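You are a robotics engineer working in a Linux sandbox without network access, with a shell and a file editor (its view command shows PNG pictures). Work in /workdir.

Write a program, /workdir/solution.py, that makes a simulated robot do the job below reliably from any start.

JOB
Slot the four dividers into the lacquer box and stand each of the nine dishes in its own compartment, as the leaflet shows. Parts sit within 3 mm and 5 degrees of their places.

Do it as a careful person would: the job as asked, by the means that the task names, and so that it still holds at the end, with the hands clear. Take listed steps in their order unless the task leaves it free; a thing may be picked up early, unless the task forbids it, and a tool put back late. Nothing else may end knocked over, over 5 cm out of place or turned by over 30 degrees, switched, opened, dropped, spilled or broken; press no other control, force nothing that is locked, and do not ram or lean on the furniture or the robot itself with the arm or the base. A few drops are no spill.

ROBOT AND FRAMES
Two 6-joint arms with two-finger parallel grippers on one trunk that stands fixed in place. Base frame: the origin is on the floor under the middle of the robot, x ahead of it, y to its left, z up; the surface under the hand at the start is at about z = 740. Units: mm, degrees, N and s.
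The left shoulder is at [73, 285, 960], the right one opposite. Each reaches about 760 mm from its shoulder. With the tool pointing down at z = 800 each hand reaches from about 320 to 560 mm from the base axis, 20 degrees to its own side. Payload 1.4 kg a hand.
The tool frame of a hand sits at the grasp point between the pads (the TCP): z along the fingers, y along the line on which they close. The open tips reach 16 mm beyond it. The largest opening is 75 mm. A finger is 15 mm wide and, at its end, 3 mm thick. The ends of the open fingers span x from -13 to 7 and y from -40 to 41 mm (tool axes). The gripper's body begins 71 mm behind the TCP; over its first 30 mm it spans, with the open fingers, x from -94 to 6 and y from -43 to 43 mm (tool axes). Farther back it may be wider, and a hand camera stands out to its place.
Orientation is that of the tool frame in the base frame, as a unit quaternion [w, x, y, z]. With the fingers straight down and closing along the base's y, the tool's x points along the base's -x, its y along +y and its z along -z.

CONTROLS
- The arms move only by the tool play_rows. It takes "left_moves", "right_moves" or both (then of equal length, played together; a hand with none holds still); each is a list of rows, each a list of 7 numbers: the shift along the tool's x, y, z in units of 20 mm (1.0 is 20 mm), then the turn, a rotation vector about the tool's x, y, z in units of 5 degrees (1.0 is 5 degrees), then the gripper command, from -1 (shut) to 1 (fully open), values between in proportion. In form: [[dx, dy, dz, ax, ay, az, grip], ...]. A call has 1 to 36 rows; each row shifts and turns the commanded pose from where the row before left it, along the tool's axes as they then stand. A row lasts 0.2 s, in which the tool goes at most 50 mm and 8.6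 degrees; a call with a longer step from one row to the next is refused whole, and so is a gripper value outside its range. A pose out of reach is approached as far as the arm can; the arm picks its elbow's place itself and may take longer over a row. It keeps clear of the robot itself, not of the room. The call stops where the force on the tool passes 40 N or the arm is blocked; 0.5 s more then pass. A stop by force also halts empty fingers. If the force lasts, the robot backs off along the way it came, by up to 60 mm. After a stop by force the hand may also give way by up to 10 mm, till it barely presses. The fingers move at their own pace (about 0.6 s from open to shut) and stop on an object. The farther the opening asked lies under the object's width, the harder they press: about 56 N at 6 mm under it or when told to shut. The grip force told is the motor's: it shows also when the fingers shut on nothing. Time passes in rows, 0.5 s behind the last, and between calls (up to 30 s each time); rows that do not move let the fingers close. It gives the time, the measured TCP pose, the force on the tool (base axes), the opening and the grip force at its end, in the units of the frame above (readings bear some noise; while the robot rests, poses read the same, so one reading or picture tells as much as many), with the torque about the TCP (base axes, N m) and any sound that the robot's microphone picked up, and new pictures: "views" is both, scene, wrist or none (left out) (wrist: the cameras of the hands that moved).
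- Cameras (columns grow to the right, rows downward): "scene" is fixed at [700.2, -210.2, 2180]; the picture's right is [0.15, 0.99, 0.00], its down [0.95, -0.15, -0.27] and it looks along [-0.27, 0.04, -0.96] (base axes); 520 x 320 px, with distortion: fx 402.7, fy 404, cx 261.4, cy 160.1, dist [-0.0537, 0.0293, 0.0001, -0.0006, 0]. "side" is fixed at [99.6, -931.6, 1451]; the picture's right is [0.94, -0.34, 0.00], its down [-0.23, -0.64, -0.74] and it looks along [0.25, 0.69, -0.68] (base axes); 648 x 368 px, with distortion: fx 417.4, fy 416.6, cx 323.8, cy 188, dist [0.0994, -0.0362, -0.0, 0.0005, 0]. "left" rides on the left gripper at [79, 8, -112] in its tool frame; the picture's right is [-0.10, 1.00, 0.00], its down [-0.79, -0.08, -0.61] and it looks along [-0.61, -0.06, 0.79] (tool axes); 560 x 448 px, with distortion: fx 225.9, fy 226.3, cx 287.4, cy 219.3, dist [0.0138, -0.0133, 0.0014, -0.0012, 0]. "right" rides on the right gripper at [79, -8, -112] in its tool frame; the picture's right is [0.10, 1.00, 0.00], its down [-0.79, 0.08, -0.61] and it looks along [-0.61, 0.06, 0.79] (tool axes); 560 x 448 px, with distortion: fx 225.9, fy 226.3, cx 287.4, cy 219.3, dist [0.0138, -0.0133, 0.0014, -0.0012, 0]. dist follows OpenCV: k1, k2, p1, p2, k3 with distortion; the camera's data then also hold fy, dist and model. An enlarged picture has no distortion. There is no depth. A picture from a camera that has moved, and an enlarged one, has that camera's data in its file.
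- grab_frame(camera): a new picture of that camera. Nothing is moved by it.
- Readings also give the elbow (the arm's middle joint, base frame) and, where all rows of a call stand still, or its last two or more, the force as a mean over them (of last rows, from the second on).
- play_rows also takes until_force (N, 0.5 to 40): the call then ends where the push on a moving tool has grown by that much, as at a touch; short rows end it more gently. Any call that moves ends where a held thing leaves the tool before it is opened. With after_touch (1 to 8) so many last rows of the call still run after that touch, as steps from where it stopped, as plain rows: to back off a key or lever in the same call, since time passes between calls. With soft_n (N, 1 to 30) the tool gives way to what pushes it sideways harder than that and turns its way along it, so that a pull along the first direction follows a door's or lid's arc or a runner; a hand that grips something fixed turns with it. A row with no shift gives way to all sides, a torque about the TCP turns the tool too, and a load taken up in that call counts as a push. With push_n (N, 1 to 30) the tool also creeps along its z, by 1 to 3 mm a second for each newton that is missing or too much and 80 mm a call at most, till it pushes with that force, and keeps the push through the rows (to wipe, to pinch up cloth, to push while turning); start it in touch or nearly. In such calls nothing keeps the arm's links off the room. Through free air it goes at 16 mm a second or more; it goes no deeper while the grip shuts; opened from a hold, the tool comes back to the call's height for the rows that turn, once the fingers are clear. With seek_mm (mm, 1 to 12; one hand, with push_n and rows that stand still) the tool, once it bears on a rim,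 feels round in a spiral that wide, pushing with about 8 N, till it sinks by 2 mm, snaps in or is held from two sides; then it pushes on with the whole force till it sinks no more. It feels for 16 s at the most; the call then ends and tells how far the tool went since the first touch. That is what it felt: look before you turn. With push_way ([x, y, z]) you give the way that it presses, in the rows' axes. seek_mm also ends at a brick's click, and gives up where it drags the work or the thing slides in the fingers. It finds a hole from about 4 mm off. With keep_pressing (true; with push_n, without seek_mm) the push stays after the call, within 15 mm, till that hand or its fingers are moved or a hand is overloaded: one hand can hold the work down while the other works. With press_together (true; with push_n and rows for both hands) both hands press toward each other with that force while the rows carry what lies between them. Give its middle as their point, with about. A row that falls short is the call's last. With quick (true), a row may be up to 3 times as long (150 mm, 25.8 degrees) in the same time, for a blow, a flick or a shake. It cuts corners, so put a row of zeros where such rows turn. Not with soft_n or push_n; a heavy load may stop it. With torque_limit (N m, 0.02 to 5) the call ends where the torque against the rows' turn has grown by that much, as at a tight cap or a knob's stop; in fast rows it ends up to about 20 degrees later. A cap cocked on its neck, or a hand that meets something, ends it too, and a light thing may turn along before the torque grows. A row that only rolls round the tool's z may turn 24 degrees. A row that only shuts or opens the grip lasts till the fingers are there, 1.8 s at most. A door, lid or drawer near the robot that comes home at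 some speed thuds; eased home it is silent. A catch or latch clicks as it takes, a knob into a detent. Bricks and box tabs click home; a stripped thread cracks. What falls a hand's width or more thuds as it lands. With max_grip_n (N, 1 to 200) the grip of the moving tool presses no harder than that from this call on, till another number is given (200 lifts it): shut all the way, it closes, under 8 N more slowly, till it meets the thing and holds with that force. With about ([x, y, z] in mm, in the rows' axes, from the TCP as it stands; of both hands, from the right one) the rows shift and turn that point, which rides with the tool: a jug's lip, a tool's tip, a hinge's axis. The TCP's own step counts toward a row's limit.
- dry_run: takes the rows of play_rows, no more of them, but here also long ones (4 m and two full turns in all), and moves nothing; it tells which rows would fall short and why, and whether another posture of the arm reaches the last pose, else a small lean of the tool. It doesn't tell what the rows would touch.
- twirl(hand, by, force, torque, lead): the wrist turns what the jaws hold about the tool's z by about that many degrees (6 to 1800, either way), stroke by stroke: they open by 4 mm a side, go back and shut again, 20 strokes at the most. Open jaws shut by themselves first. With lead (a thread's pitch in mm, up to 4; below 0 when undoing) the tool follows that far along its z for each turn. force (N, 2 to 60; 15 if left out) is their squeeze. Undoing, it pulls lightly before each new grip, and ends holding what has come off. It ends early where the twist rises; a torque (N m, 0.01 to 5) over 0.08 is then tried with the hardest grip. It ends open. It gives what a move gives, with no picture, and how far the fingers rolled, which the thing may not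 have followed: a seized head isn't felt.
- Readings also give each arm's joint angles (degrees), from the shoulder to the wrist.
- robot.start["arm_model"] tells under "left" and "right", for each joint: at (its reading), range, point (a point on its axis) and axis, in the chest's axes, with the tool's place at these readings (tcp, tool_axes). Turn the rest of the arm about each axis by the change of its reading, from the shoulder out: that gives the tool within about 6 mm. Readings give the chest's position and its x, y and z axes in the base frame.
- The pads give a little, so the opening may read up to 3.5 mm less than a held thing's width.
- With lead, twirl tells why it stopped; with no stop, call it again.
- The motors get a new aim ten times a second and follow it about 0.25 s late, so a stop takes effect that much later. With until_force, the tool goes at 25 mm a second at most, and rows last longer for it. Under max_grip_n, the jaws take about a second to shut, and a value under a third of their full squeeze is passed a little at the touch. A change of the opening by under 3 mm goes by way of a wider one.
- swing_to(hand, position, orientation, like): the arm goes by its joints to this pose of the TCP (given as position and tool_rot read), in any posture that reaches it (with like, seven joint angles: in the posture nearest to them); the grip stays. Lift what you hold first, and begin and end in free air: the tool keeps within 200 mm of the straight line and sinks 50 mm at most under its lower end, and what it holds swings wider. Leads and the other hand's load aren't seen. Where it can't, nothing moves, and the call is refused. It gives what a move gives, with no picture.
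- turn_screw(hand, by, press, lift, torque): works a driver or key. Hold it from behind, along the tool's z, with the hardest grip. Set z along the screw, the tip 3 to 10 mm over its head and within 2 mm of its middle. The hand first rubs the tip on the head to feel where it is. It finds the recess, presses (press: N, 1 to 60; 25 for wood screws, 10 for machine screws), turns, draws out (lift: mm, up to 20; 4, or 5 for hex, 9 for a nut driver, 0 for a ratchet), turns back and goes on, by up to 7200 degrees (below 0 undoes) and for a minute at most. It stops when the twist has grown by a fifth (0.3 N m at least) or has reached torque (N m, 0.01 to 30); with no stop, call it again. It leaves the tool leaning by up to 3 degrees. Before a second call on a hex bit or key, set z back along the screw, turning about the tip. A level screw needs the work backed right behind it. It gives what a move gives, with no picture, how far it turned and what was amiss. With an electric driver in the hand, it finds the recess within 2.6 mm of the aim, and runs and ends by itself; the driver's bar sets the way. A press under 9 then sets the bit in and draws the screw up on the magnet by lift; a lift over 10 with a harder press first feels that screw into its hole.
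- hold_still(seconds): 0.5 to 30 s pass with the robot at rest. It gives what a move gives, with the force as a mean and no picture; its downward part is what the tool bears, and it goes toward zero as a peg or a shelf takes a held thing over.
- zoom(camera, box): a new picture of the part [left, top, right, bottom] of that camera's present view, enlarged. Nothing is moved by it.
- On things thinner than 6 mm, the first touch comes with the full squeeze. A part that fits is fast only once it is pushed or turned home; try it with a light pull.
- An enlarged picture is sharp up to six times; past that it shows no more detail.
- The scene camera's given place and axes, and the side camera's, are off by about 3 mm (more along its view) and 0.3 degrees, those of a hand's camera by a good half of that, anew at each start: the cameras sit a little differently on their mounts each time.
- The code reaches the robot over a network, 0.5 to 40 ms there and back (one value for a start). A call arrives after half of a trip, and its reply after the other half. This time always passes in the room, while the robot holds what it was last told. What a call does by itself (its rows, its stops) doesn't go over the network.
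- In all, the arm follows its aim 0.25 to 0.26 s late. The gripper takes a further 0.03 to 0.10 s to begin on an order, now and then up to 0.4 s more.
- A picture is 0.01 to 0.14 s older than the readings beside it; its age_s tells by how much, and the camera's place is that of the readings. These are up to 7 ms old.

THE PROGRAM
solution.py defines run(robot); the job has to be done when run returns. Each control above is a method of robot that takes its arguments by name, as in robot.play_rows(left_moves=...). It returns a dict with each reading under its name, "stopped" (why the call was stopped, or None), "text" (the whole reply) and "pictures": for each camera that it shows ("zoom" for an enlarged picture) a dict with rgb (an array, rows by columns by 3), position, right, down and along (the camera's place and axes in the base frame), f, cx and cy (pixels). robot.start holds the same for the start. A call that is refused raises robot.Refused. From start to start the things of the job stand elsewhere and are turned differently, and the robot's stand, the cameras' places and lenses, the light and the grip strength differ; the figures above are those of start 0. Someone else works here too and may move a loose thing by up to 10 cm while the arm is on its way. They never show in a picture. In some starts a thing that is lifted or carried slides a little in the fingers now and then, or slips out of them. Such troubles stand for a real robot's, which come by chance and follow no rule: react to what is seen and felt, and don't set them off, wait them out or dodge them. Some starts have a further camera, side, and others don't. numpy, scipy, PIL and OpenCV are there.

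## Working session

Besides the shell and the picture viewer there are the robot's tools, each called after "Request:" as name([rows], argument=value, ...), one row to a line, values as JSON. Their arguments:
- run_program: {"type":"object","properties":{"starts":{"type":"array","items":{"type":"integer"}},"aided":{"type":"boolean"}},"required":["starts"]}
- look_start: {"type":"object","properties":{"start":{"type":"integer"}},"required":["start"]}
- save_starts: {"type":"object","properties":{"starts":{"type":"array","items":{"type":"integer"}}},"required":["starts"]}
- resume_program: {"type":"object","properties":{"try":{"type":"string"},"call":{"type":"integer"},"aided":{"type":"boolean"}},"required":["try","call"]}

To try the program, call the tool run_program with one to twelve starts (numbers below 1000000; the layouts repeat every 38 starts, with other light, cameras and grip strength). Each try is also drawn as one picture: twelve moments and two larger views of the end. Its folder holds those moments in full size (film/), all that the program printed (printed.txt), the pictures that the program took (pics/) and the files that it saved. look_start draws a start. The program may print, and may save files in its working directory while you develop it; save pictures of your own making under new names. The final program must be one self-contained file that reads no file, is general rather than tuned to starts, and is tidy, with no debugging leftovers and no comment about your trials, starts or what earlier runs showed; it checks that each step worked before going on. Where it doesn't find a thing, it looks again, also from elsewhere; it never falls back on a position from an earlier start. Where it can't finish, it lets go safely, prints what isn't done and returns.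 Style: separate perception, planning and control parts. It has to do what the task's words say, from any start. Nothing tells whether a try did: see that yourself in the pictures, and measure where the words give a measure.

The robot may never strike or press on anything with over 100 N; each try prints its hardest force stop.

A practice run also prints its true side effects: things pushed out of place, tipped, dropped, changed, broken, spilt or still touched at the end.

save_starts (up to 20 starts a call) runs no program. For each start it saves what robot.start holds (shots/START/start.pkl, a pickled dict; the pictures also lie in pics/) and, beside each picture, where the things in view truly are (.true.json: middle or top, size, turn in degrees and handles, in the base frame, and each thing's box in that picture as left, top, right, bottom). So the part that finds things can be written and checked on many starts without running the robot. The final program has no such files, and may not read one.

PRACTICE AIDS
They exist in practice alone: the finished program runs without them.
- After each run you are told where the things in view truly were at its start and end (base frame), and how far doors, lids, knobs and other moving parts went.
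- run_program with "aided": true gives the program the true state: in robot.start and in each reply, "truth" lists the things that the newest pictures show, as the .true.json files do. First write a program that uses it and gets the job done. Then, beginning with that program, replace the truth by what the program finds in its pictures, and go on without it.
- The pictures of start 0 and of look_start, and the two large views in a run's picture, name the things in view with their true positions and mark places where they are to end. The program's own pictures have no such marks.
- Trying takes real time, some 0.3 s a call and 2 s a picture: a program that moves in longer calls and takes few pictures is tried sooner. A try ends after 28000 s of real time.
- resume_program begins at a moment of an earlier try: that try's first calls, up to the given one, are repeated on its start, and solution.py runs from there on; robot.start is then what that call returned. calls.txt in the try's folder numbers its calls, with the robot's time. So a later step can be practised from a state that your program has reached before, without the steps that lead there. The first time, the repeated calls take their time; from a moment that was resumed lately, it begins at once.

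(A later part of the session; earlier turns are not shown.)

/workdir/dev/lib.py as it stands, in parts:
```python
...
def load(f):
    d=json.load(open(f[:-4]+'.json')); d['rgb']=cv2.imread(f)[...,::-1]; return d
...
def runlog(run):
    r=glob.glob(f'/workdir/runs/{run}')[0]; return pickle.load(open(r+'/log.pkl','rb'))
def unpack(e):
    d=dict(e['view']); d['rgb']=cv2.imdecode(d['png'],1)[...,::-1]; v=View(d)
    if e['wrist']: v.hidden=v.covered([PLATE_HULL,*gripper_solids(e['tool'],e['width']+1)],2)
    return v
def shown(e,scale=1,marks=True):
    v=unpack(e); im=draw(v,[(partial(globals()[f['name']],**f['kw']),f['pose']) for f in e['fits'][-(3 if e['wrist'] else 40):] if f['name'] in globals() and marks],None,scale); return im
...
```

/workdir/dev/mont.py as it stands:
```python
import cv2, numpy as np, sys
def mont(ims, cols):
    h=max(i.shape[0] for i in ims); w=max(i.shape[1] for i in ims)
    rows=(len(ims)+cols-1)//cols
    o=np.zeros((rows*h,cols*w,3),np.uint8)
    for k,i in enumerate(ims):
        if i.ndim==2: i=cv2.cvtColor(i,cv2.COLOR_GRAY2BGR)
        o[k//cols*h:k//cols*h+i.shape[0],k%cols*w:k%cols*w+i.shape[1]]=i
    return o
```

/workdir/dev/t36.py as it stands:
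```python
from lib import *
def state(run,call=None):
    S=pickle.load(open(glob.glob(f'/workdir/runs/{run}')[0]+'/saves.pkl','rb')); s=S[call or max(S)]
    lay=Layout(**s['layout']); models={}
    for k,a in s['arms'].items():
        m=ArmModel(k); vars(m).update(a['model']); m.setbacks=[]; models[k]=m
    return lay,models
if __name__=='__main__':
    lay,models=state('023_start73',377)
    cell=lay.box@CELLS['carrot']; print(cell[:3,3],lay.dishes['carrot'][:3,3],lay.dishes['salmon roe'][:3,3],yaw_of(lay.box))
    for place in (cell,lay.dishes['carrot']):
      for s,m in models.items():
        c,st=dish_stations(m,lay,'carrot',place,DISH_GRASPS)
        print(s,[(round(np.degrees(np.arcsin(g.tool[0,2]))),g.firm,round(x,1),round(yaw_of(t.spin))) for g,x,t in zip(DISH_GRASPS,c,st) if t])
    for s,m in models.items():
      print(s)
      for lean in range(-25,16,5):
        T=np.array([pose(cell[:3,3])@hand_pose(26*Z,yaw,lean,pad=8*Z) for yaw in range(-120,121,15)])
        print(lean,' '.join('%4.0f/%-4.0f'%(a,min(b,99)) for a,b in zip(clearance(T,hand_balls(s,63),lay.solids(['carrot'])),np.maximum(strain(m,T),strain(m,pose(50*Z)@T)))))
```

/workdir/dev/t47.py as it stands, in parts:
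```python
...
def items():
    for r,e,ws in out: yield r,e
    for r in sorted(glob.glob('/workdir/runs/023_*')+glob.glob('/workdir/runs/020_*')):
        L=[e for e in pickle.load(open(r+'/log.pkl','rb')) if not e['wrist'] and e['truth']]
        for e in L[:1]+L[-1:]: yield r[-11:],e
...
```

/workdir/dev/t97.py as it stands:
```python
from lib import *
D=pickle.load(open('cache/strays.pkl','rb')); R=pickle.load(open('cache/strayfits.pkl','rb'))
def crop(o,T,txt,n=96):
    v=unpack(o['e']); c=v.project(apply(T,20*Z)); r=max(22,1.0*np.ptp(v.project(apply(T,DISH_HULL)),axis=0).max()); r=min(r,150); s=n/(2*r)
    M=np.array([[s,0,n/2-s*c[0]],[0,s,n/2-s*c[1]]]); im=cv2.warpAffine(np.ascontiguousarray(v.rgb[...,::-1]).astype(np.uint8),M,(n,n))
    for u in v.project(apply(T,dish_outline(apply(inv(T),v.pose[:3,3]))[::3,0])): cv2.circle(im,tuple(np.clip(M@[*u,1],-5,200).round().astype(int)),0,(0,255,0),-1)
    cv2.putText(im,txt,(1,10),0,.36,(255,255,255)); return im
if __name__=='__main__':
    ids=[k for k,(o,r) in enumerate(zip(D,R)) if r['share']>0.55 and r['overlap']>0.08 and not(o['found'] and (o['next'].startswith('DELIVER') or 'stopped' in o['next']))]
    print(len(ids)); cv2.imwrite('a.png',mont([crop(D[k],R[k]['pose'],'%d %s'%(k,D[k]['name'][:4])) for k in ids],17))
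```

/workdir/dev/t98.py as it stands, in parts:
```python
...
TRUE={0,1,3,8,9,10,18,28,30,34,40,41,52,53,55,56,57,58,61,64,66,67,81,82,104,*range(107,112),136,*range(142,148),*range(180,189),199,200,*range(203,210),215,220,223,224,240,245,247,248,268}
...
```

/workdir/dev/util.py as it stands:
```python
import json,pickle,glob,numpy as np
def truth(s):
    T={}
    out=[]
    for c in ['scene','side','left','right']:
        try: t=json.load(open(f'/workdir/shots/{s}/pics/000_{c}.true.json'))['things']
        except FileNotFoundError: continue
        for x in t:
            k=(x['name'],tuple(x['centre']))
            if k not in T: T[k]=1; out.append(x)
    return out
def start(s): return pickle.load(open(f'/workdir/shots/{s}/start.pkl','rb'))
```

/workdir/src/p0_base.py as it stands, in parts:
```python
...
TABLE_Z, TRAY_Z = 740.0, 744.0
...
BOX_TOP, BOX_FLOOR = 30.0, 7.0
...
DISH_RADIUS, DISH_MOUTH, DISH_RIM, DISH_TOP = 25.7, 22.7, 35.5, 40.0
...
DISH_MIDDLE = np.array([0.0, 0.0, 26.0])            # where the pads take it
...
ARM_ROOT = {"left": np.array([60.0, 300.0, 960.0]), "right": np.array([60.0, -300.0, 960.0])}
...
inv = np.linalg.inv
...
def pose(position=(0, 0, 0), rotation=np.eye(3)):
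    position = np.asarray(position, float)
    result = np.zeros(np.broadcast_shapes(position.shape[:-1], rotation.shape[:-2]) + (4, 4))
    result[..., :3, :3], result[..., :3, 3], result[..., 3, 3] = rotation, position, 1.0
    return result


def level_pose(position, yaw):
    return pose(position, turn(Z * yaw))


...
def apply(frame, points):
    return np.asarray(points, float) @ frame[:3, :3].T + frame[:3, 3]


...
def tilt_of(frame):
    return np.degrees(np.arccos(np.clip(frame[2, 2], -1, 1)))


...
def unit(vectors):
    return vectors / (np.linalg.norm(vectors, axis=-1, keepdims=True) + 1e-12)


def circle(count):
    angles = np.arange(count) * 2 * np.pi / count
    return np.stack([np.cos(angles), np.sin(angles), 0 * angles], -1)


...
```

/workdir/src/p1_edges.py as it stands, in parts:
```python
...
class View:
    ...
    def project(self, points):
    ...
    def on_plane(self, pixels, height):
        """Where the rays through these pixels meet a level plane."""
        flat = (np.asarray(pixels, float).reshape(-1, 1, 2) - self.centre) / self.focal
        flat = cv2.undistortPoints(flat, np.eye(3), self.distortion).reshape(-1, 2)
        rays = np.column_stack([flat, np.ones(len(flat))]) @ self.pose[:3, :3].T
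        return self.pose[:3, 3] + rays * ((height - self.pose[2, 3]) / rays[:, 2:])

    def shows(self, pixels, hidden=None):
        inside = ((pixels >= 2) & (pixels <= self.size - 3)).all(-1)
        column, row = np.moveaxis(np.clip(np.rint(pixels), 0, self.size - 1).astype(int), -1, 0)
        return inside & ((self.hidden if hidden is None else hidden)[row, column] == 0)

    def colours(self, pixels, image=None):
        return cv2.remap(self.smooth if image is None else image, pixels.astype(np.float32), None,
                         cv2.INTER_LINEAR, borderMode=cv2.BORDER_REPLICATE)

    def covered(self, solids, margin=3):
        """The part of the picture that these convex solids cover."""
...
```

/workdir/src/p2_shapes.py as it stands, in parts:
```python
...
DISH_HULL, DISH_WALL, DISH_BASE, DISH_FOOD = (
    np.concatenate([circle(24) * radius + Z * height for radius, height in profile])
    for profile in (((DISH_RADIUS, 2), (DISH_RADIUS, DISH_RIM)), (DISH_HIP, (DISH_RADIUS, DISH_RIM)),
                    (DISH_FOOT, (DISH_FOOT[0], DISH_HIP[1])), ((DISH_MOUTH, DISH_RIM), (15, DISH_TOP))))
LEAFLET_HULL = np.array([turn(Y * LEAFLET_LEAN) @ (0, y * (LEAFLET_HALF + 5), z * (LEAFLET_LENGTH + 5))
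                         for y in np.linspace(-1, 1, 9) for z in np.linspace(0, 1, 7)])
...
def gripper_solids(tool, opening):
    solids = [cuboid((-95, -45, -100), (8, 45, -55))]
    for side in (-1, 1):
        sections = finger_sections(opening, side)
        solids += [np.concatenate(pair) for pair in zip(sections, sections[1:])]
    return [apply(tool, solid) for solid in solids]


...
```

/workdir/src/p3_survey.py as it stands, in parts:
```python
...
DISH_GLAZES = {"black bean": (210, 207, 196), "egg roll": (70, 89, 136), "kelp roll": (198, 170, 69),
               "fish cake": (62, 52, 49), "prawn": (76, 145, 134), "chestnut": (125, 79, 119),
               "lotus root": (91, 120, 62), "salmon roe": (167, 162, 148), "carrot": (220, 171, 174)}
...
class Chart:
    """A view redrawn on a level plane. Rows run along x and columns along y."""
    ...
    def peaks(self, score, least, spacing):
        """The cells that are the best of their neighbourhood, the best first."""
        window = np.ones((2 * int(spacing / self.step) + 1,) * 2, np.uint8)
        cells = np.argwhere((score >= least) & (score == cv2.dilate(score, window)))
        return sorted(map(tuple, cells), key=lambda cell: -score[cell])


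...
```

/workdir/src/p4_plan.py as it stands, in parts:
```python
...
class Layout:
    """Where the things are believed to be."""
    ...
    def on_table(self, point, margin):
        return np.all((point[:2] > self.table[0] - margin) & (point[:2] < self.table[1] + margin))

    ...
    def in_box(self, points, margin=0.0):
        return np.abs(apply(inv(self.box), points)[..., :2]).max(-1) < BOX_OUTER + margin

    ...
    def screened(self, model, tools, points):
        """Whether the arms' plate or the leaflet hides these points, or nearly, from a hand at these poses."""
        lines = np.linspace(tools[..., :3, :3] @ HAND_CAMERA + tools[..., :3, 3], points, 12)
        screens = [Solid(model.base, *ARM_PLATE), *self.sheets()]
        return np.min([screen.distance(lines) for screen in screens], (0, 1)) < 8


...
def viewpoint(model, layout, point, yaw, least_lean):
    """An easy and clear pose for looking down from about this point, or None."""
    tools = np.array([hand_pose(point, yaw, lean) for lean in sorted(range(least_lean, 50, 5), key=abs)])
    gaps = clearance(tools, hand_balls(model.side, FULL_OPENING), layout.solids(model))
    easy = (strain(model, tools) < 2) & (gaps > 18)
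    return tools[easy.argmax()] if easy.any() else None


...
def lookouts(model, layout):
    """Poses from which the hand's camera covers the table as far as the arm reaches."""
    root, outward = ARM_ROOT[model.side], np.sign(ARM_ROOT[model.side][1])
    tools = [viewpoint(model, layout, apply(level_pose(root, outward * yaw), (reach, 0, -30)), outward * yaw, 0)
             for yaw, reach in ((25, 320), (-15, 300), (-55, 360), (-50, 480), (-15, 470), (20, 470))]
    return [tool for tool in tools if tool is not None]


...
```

View /workdir/dev/a.png

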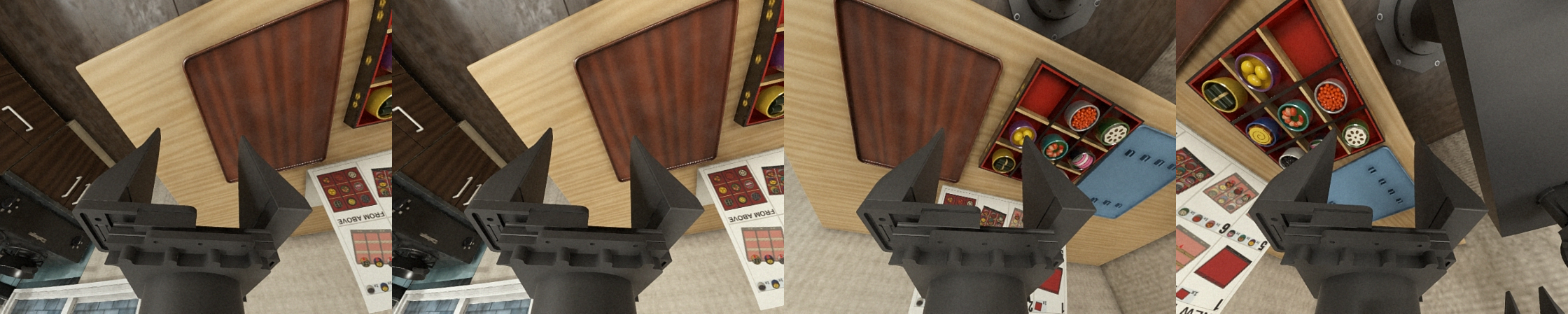

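```bash
cd /workdir/dev; cat > t100.py <<'EOF'
from t36 import *
import os
if not os.path.exists('cache/lookouts.pkl'):
    out=[]
    for f in sorted(glob.glob('/workdir/runs/0[3-9]*/log.pkl')+glob.glob('/workdir/runs/02[5-9]*/log.pkl')):
        run=f.split('/')[-2]; seen=set()
        if 'SEARCH' not in open(f[:-7]+'printed.txt',errors='ignore').read(): continue
        for i,e in enumerate(runlog(run)):
            if e['wrist'] and abs(e['tool'][2,3]-930)<4 and e.get('leaflet') is not None:
                key=tuple((e['tool'][:2,3]/40).round())
                if key not in seen: seen.add(key); out.append((run,i,{a:b for a,b in e.items() if a!='fits'}))
    pickle.dump(out,open('cache/lookouts.pkl','wb'))
O=pickle.load(open('cache/lookouts.pkl','rb'))
def ranks(fn):
    res={}
    for run,i,e in O:
        v=unpack(e); lay=Layout(e['box']); printed=v.covered([apply(e['leaflet'],LEAFLET_HULL)],0)
        for n,d in e['dishes'].items():
            m=apply(d,DISH_MIDDLE)
            if lay.in_box(m) or tilt_of(d)>3 or not v.shows(v.project(apply(d,DISH_HULL)),v.hidden|printed).all(): continue
            P=[p for p in fn(v,n) if v.shows(v.project(p),printed) and 130<p[0]<860 and -680<p[1] and all(np.linalg.norm(p-apply(x,DISH_MIDDLE))>35 for k,x in e['dishes'].items() if k!=n)]
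            r=next((k for k,p in enumerate(P) if np.linalg.norm((p-m)[:2])<25),9); res.setdefault(n,[]).append(min(r,9))
    for n,r in res.items(): print(n,''.join(map(str,r)))
if __name__=='__main__':
    print(len(O)); ranks(find_glaze)
    lay,models=state('050_start196'); L=runlog('050_start196'); e=L[199]; v=unpack(e); mount=inv(e['tool'])@v.pose; v.hidden=v.covered(gripper_solids(e['tool'],76),2)
    P=np.array([[x,y,762.] for x in range(800,130,-40) for y in range(200,-700,-20)]); cnt=np.zeros(len(P),int)
    for t in lookouts(models['right'],lay):
        v.pose=t@mount; print(t[:3,3].round(),round(180-tilt_of(t)))
        cnt+=v.shows(v.project(P[:,None]+DISH_HULL[::3]-20*Z)).all(1)&~lay.screened(models['right'],np.array([t]*len(P)),P)&(np.linalg.norm(P-v.pose[:3,3],axis=1)<480)
    for x,row in zip(range(800,130,-40),cnt.reshape(-1,45)): print(x,''.join(map(str,row)))
EOF
python3 t100.py
```

```text
57
carrot 999996999
lotus root 009009
egg roll 09009099999
salmon roe 999799969999
chestnut 999990
fish cake 9999999
black bean 99919922
prawn 00001000
kelp roll 30900000
[ 350. -435.  930.] 0
[ 350. -222.  930.] 0
[266.  -5. 930.] 0
[369.  68. 930.] 20
[ 514. -178.  930.] 20
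[ 502. -461.  930.] 15
800 000000000000000000000000001000000010000000000
760 000000000000000000000001122111110011111110000
720 000000000000000000000011222211111221111110000
680 000000000000000000000002222221111211111100000
640 000022222111111111112222222222112111111000000
600 000112222333332221112333322222232211110000011
560 001112222233333221233333332221222332111111111
520 121112222233332333333323222122223333322111111
480 111122222233222233322211111211223333221111111
440 111112222222211112232221112211122221101111111
400 112223222212211111232222222222222221000000001
360 122233331112222222112222222222222211101111111
320 222233322222222221111111222222111111111111111
280 111112222222222211111111000000111111111111111
240 111100011222222111100000000000000001111111111
200 111011111111220000000000000000000000000011100
160 111111111111100000000000000000000000000000000
```

```bash
cd /workdir/dev; cat > t101.py <<'EOF'
from t100 import *
from t98 import D,R,TRUE
TRUE-={14,21,23,24,45,48,49,51}
if not os.path.exists('cache/fallen.pkl'):
    out=[]; seen=set()
    for k in sorted(TRUE):
        o,r=D[k],R[k]; m=apply(r['pose'],20*Z); key=(o['run'],o['name'],tuple((m[:2]/20).round()))
        if tilt_of(r['pose'])<20 or key in seen: continue
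        seen.add(key); L=runlog(o['run']); j=max(j for j in range(o['i']) if not L[j]['wrist'])
        out.append((o['run'],o['name'],m,dict(o['e'],view=L[j]['view'],wrist=False)))
    pickle.dump(out,open('cache/fallen.pkl','wb'))
FA=pickle.load(open('cache/fallen.pkl','rb'))
def fallen(fn):
    s=''
    for run,n,m,e in FA:
        v=unpack(e); lf=e.get('leaflet'); printed=v.covered([] if lf is None else [apply(lf,LEAFLET_HULL)],0)
        P=[p for p in fn(v,n) if v.shows(v.project(p),printed) and 130<p[0]<860 and -680<p[1] and all(np.linalg.norm(p-apply(x,DISH_MIDDLE))>35 for k,x in e['dishes'].items() if k!=n)]
        s+='%s%d '%(n[:2],min(9,next((k for k,p in enumerate(P) if np.linalg.norm((p-m)[:2])<18),9)))
    print(s)
def colour_step(a,b):
    red, green, blue = np.moveaxis(np.log(np.add(a,12) / np.add(b, 12)), -1, 0)
    return np.sqrt(8 * (red - green) ** 2 + 5.5 * (green - blue) ** 2 + (red + green + blue) ** 2 / 9)
def fg2(view,name,r0=16,r1=38,w=0.7,pc=20,cap=0.6):
    chart = Chart(view, TABLE_Z + BOX_FLOOR + DISH_RADIUS-5, 4.0)
    rays=unit(chart.places-view.pose[:3,3]); a=unit(np.cross(rays,Y)); b=np.cross(rays,a)
    px=np.array([[view.project(chart.places+r*(x*a+y*b)) for x,y,_ in circle(12)] for r in (r0,r1)])
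    inner,outer=np.array([[view.colours(p) for p in ring] for ring in px])
    like=lambda c:np.exp(-colour_step(c,DISH_GLAZES[name])**2)
    score=((like(inner)*view.shows(px[0])).mean(0)-w*like(outer).mean(0))*np.minimum(np.percentile(colour_step(inner,outer),pc,0),cap)/cap
    score=cv2.GaussianBlur(score,(0,0),1)
    return [chart.places[c] for c in chart.peaks(score,0.06,30)]
if __name__=='__main__':
    fallen(find_glaze)
    for kw in ({},dict(w=.4)):
        t=time.time(); fallen(partial(fg2,**kw)); print((time.time()-t)/len(FA)); ranks(partial(fg2,**kw))
EOF
python3 t101.py
```

```text
Traceback (most recent call last):
  File "/workdir/dev/t101.py", line 33, in <module>
    fallen(find_glaze)
    ~~~~~~^^^^^^^^^^^^
  File "/workdir/dev/t101.py", line 15, in fallen
    for run,n,m,e in FA:
        ^^^^^^^^^
ValueError: not enough values to unpack (expected 4, got 3)
```

```bash
cd /workdir/dev; sed -i 's#cache/fallen.pkl#cache/fallen_scene.pkl#g' t101.py; ls -la cache/lookouts.pkl; python3 t101.py
```

```text
-rw-r--r-- 1 agent agent 7846291 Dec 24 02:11 cache/lookouts.pkl
bl0 eg0 eg0 ke0 fi0 lo0 bl0 eg0 ke0 fi0 eg0 pr0 bl0 eg0 ke0 ke0 ch0 sa0 eg0 fi0 fi0 bl0 ke0 sa0 lo0 fi0 fi9 fi9 eg0 lo0 lo0 ca0 ke0 ke0 ke0 fi9 
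bl0 eg0 eg0 ke0 fi0 lo0 bl0 eg0 ke0 fi0 eg0 pr0 bl0 eg0 ke0 ke0 ch0 sa0 eg0 fi0 fi0 bl0 ke0 sa0 lo0 fi9 fi9 fi9 eg0 lo0 lo0 ca0 ke9 ke0 ke0 fi9 
0.35636350843641496
carrot 004311191
lotus root 000000
egg roll 00009090129
salmon roe 044010021992
chestnut 100990
fish cake 0009999
black bean 02100099
prawn 00000000
kelp roll 00910009
bl0 eg0 eg0 ke0 fi0 lo0 bl0 eg0 ke0 fi0 eg0 pr0 bl0 eg0 ke0 ke0 ch0 sa0 eg0 fi0 fi0 bl0 ke0 sa0 lo0 fi9 fi9 fi9 eg0 lo0 lo0 ca0 ke9 ke0 ke0 fi3 
0.44503798749711776
carrot 002211141
lotus root 000000
egg roll 00009090129
salmon roe 024121921493
chestnut 100990
fish cake 0009922
black bean 02100099
prawn 00000000
kelp roll 00900009
```

```bash
cd /workdir/dev; cat > t102.py <<'EOF'
from t101 import *
def fg3(view,name,r0=16,r1=38,w=0.7,pc=20,cap=0.6):
    chart = Chart(view, TABLE_Z + BOX_FLOOR + DISH_RADIUS, 4.0)
    rays=unit(chart.places-view.pose[:3,3]); a=unit(np.cross(rays,Y)); b=np.cross(rays,a)
    px=np.array([[view.project(chart.places+r*(x*a+y*b)) for x,y,_ in circle(12)] for r in (r0,r1)])
    inner,outer=np.array([[view.colours(p) for p in ring] for ring in px])
    like=lambda c:np.exp(-colour_step(c,DISH_GLAZES[name])**2)
    score=((like(inner)*view.shows(px[0])).mean(0)-w*like(outer).mean(0))*np.minimum(np.percentile(colour_step(inner,outer),pc,0),cap)/cap
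    score=cv2.GaussianBlur(score,(0,0),1)
    return [(chart.places[c],score[c]) for c in chart.peaks(score,0.03,30)]
def test(v,n,m,e,kw):
    lf=e.get('leaflet'); printed=v.covered([] if lf is None else [apply(lf,LEAFLET_HULL)],0); (m,)=v.on_plane(v.project(m),772.7)
    P=[(p,s) for p,s in fg3(v,n,**kw) if v.shows(v.project(p),printed) and 130<p[0]<860 and -680<p[1] and all(np.linalg.norm(p-apply(x,DISH_MIDDLE))>35 for k,x in e['dishes'].items() if k!=n)]
    k=next((k for k,(p,s) in enumerate(P) if np.linalg.norm((p-m)[:2])<25),None)
    return '%s-'%n[:2] if k is None else '%s%d:%02d'%(n[:2],k,100*P[k][1])
def both(kw):
    s=' '.join(test(unpack(e),n,m,e,kw) for run,n,m,e in FA)+'\n'
    for run,i,e in O[::2]:
        v=unpack(e); lay=Layout(e['box']); printed=v.covered([apply(e['leaflet'],LEAFLET_HULL)],0)
        for n,d in e['dishes'].items():
            m=apply(d,18*Z)
            if not(lay.in_box(m) or tilt_of(d)>3 or not v.shows(v.project(apply(d,DISH_HULL)),v.hidden|printed).all()): s+=test(v,n,m,e,kw)+' '
    return s
if __name__=='__main__':
    import multiprocessing as mp
    for s in mp.Pool(2).map(both,[dict(w=.6),dict(w=.6,r0=14,r1=35,cap=.8)]): print(s)
EOF
OMP_NUM_THREADS=1 python3 t102.py
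```

```text
bl0:86 eg0:88 eg0:76 ke0:76 fi0:64 lo0:73 bl0:78 eg0:76 ke0:82 fi0:65 eg0:75 pr0:62 bl0:57 eg0:77 ke0:74 ke0:84 ch0:84 sa0:79 eg0:78 fi0:71 fi0:71 bl0:84 ke0:73 sa0:69 lo0:75 fi0:56 fi- fi0:24 eg0:50 lo0:18 lo0:62 ca0:72 ke- ke0:78 ke0:83 fi-
ca0:34 lo0:22 eg0:28 sa4:20 lo0:19 ch1:07 fi0:34 sa1:21 eg0:28 ch0:20 bl1:33 fi0:34 pr0:11 ca1:14 ke0:32 eg0:34 fi0:35 bl1:11 ke0:33 eg0:26 sa0:26 fi- ch- ke0:30 eg0:23 sa1:21 fi2:29 ch- eg1:19 ca1:17 pr0:13 bl0:24 ke0:26 pr0:20 lo0:33 bl0:35 fi4:10 eg1:18 pr0:16 ca1:18 
bl0:90 eg0:93 eg0:81 ke0:79 fi0:65 lo0:77 bl0:87 eg0:81 ke0:86 fi0:71 eg0:80 pr0:71 bl0:56 eg0:82 ke0:75 ke0:86 ch0:88 sa0:86 eg0:82 fi0:76 fi0:76 bl0:88 ke0:74 sa0:75 lo0:75 fi0:44 fi- fi3:17 eg0:58 lo0:16 lo0:69 ca0:77 ke- ke0:77 ke0:83 fi-
ca0:31 lo0:17 eg0:28 sa1:24 lo0:19 ch1:07 fi0:37 sa1:16 eg0:30 ch0:19 bl0:32 fi0:37 pr0:09 ca1:10 ke0:30 eg0:37 fi0:37 bl1:09 ke0:31 eg0:30 sa0:26 fi- ch- ke- eg0:26 sa0:18 fi1:27 ch- eg1:21 ca0:17 pr0:11 bl0:21 ke0:24 pr0:20 lo0:32 bl0:24 fi4:07 eg0:21 pr0:13 ca1:14 
```

```bash
cd /workdir; for r in runs/0[3-5]*; do l=$(grep -a -m1 "^SURVEY" $r/printed.txt | grep -a -v "dishes 9"); if [ -n "$l" ]; then echo "$r $(echo $l | cut -c1-80) | $(grep -a -A12 -m1 'no dish is to be seen' $r/printed.txt | grep -a -E 'STRAY|EXAMINE' | cut -c1-90 | head -3 | tr '\n' ';')"; fi; done
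```

```text
runs/050_start167 SURVEY #0 c16 box [353.79 -43.1 ] -3.0 bars 4 + 0 dishes 8 placed 0 leaflet True | 
runs/050_start196 SURVEY #0 c17 box [410.95 -40.92] -4.1 bars 4 + 0 dishes 8 placed 0 leaflet True | EXAMINE carrot c520; STRAY #152 carrot [ 84.  423.  772.7] None None None; STRAY #153 carrot [ 84.  423.  772.7] None None None;grep: runs/048_start150/printed.txt: No such file or directory
```

```bash
cd /workdir/dev; python3 - <<'EOF'
from lib import *
L=runlog('050_start167'); v=unpack(L[0]); c=v.project(np.array([184,-264,770.])).astype(int); print(v.pose[:3,3],list(L[20]['dishes']))
im=shown(L[0],1,False)[max(0,c[1]-110):c[1]+110,c[0]-160:c[0]+160]; cv2.imwrite('a.png',im)
EOF
```

```text
[  67.5  -12.8 1858.7] ['egg roll', 'fish cake', 'carrot', 'lotus root', 'salmon roe', 'prawn', 'black bean', 'kelp roll']
```

View /workdir/dev/a.png

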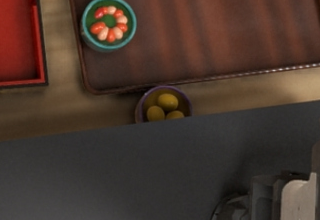

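```bash
cd /workdir/dev; cat > t103.py <<'EOF'
from t36 import *
e=runlog('050_start196')[199]; v=unpack(e); mount=inv(e['tool'])@v.pose; v.hidden=v.covered(gripper_solids(e['tool'],76),2)
G=np.array([[x,y,762.] for x in range(810,130,-30) for y in range(40,-700,-20)]); root=ARM_ROOT['right']
C=list(itertools.product(range(-60,51,10),(280,340,400,460,520,580),(0,40,-40,80,-80)))
M=[];W=[]
for run in ('050_start196','050_start167','050_start186','050_start169','049_start161'):
    lay,models=state(run); m=models['right']; loc=apply(inv(lay.leaflet),G)
    use=(np.hypot(*(G-root)[:,:2].T)<760)&~((loc[:,0]>-30)&(loc[:,1]>-240))&np.array([lay.on_table(p,-25) for p in G]); rows=[]
    for swing,reach,yaw in C:
        t=viewpoint(m,lay,apply(level_pose(root,-swing),(reach,0,-60)),-(swing+yaw),0)
        if t is None: rows.append(0*use); continue
        v.pose=t@mount
        rows.append(use&v.shows(v.project(G[:,None]+DISH_HULL[::5]-20*Z)).all(1)&~lay.screened(m,np.array([t]*len(G)),G)&(np.linalg.norm(G-v.pose[:3,3],axis=1)<420))
    M.append(np.array(rows,float)); W.append(use*np.where((G[:,0]<250)|(loc[:,0]>-60),3.,1.))
A=np.hstack(M); w=np.concatenate(W); pick=[]
for k in range(8):
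    i=np.argmax(A@w); pick.append(i); print(C[i],(A[i]@w).round()); w=w*np.where(A[i]>0,0.2,1)
for j in (0,1):
    c=M[j][pick].sum(0).astype(int); M[j]=[''.join(str(a) if u else '.' for a,u in zip(r,ur)) for r,ur in zip(c.reshape(-1,37),(W[j]>0).reshape(-1,37))]
for x,a,b in zip(range(810,130,-30),M[0],M[1]): print(x,a,b)
EOF
python3 t103.py
```

```text
(10, 520, 40) 1485.0
(0, 460, -40) 845.0
(-10, 280, 0) 605.0
(-20, 340, 80) 468.0
(20, 520, -40) 341.0
(30, 340, 40) 293.0
(-40, 400, -40) 271.0
(10, 580, 0) 184.0
810 ................22222222............. ................22222222.............
780 ................22233344321122....... ................22233344321122.......
750 ................22244444341223322.... ................2224444434122332.....
720 ................222444444442333322... ................2224444444423333.....
690 ................222344444443333332... ................2223444444433333.....
660 ................222444444443333322... ................2224444444433333.....
630 ................111333444443322211... ................1113334444433222.....
600 1111222211222222222234444333222210... ................2222344443332222.....
570 1111222222112222222233443333211111... ................2222334433332111.....
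540 0112222222111222222333234321111111... ................2223332343211111.....
510 0012222221101333233332222331111111... 00122222211013332333322223311111.....
480 0002333332222223234211222222211111... 00023333322222232342112222222111.....
450 0000333332232333221212222221211222... 00003333322323332212122222212112.....
420 1112233332223333211122222221112222... 11122333322233332111222222211122.....
390 1222334332223332210112222222111111... 12223343322233322101122222221111.....
360 2222223442233311111112222221111111... 22222234422333111111122222211111.....
330 1222222232222221111111222221100000... 12222222322222211111112222211000.....
300 0112222212222222222211122111100000... 01122222122222222222111221111000.....
270 0022222211222222222111122111111000... 00222222112222222221111221111110.....
240 1111222211122111111111112111111111... 11112222111221111111111121111111.....
210 1111112210000111111111110111111111... 11111122100001111111111101111111.....
180 1111111100000111111111100011111111... .....................................
150 1111111000000000000000000011111111... .....................................
```

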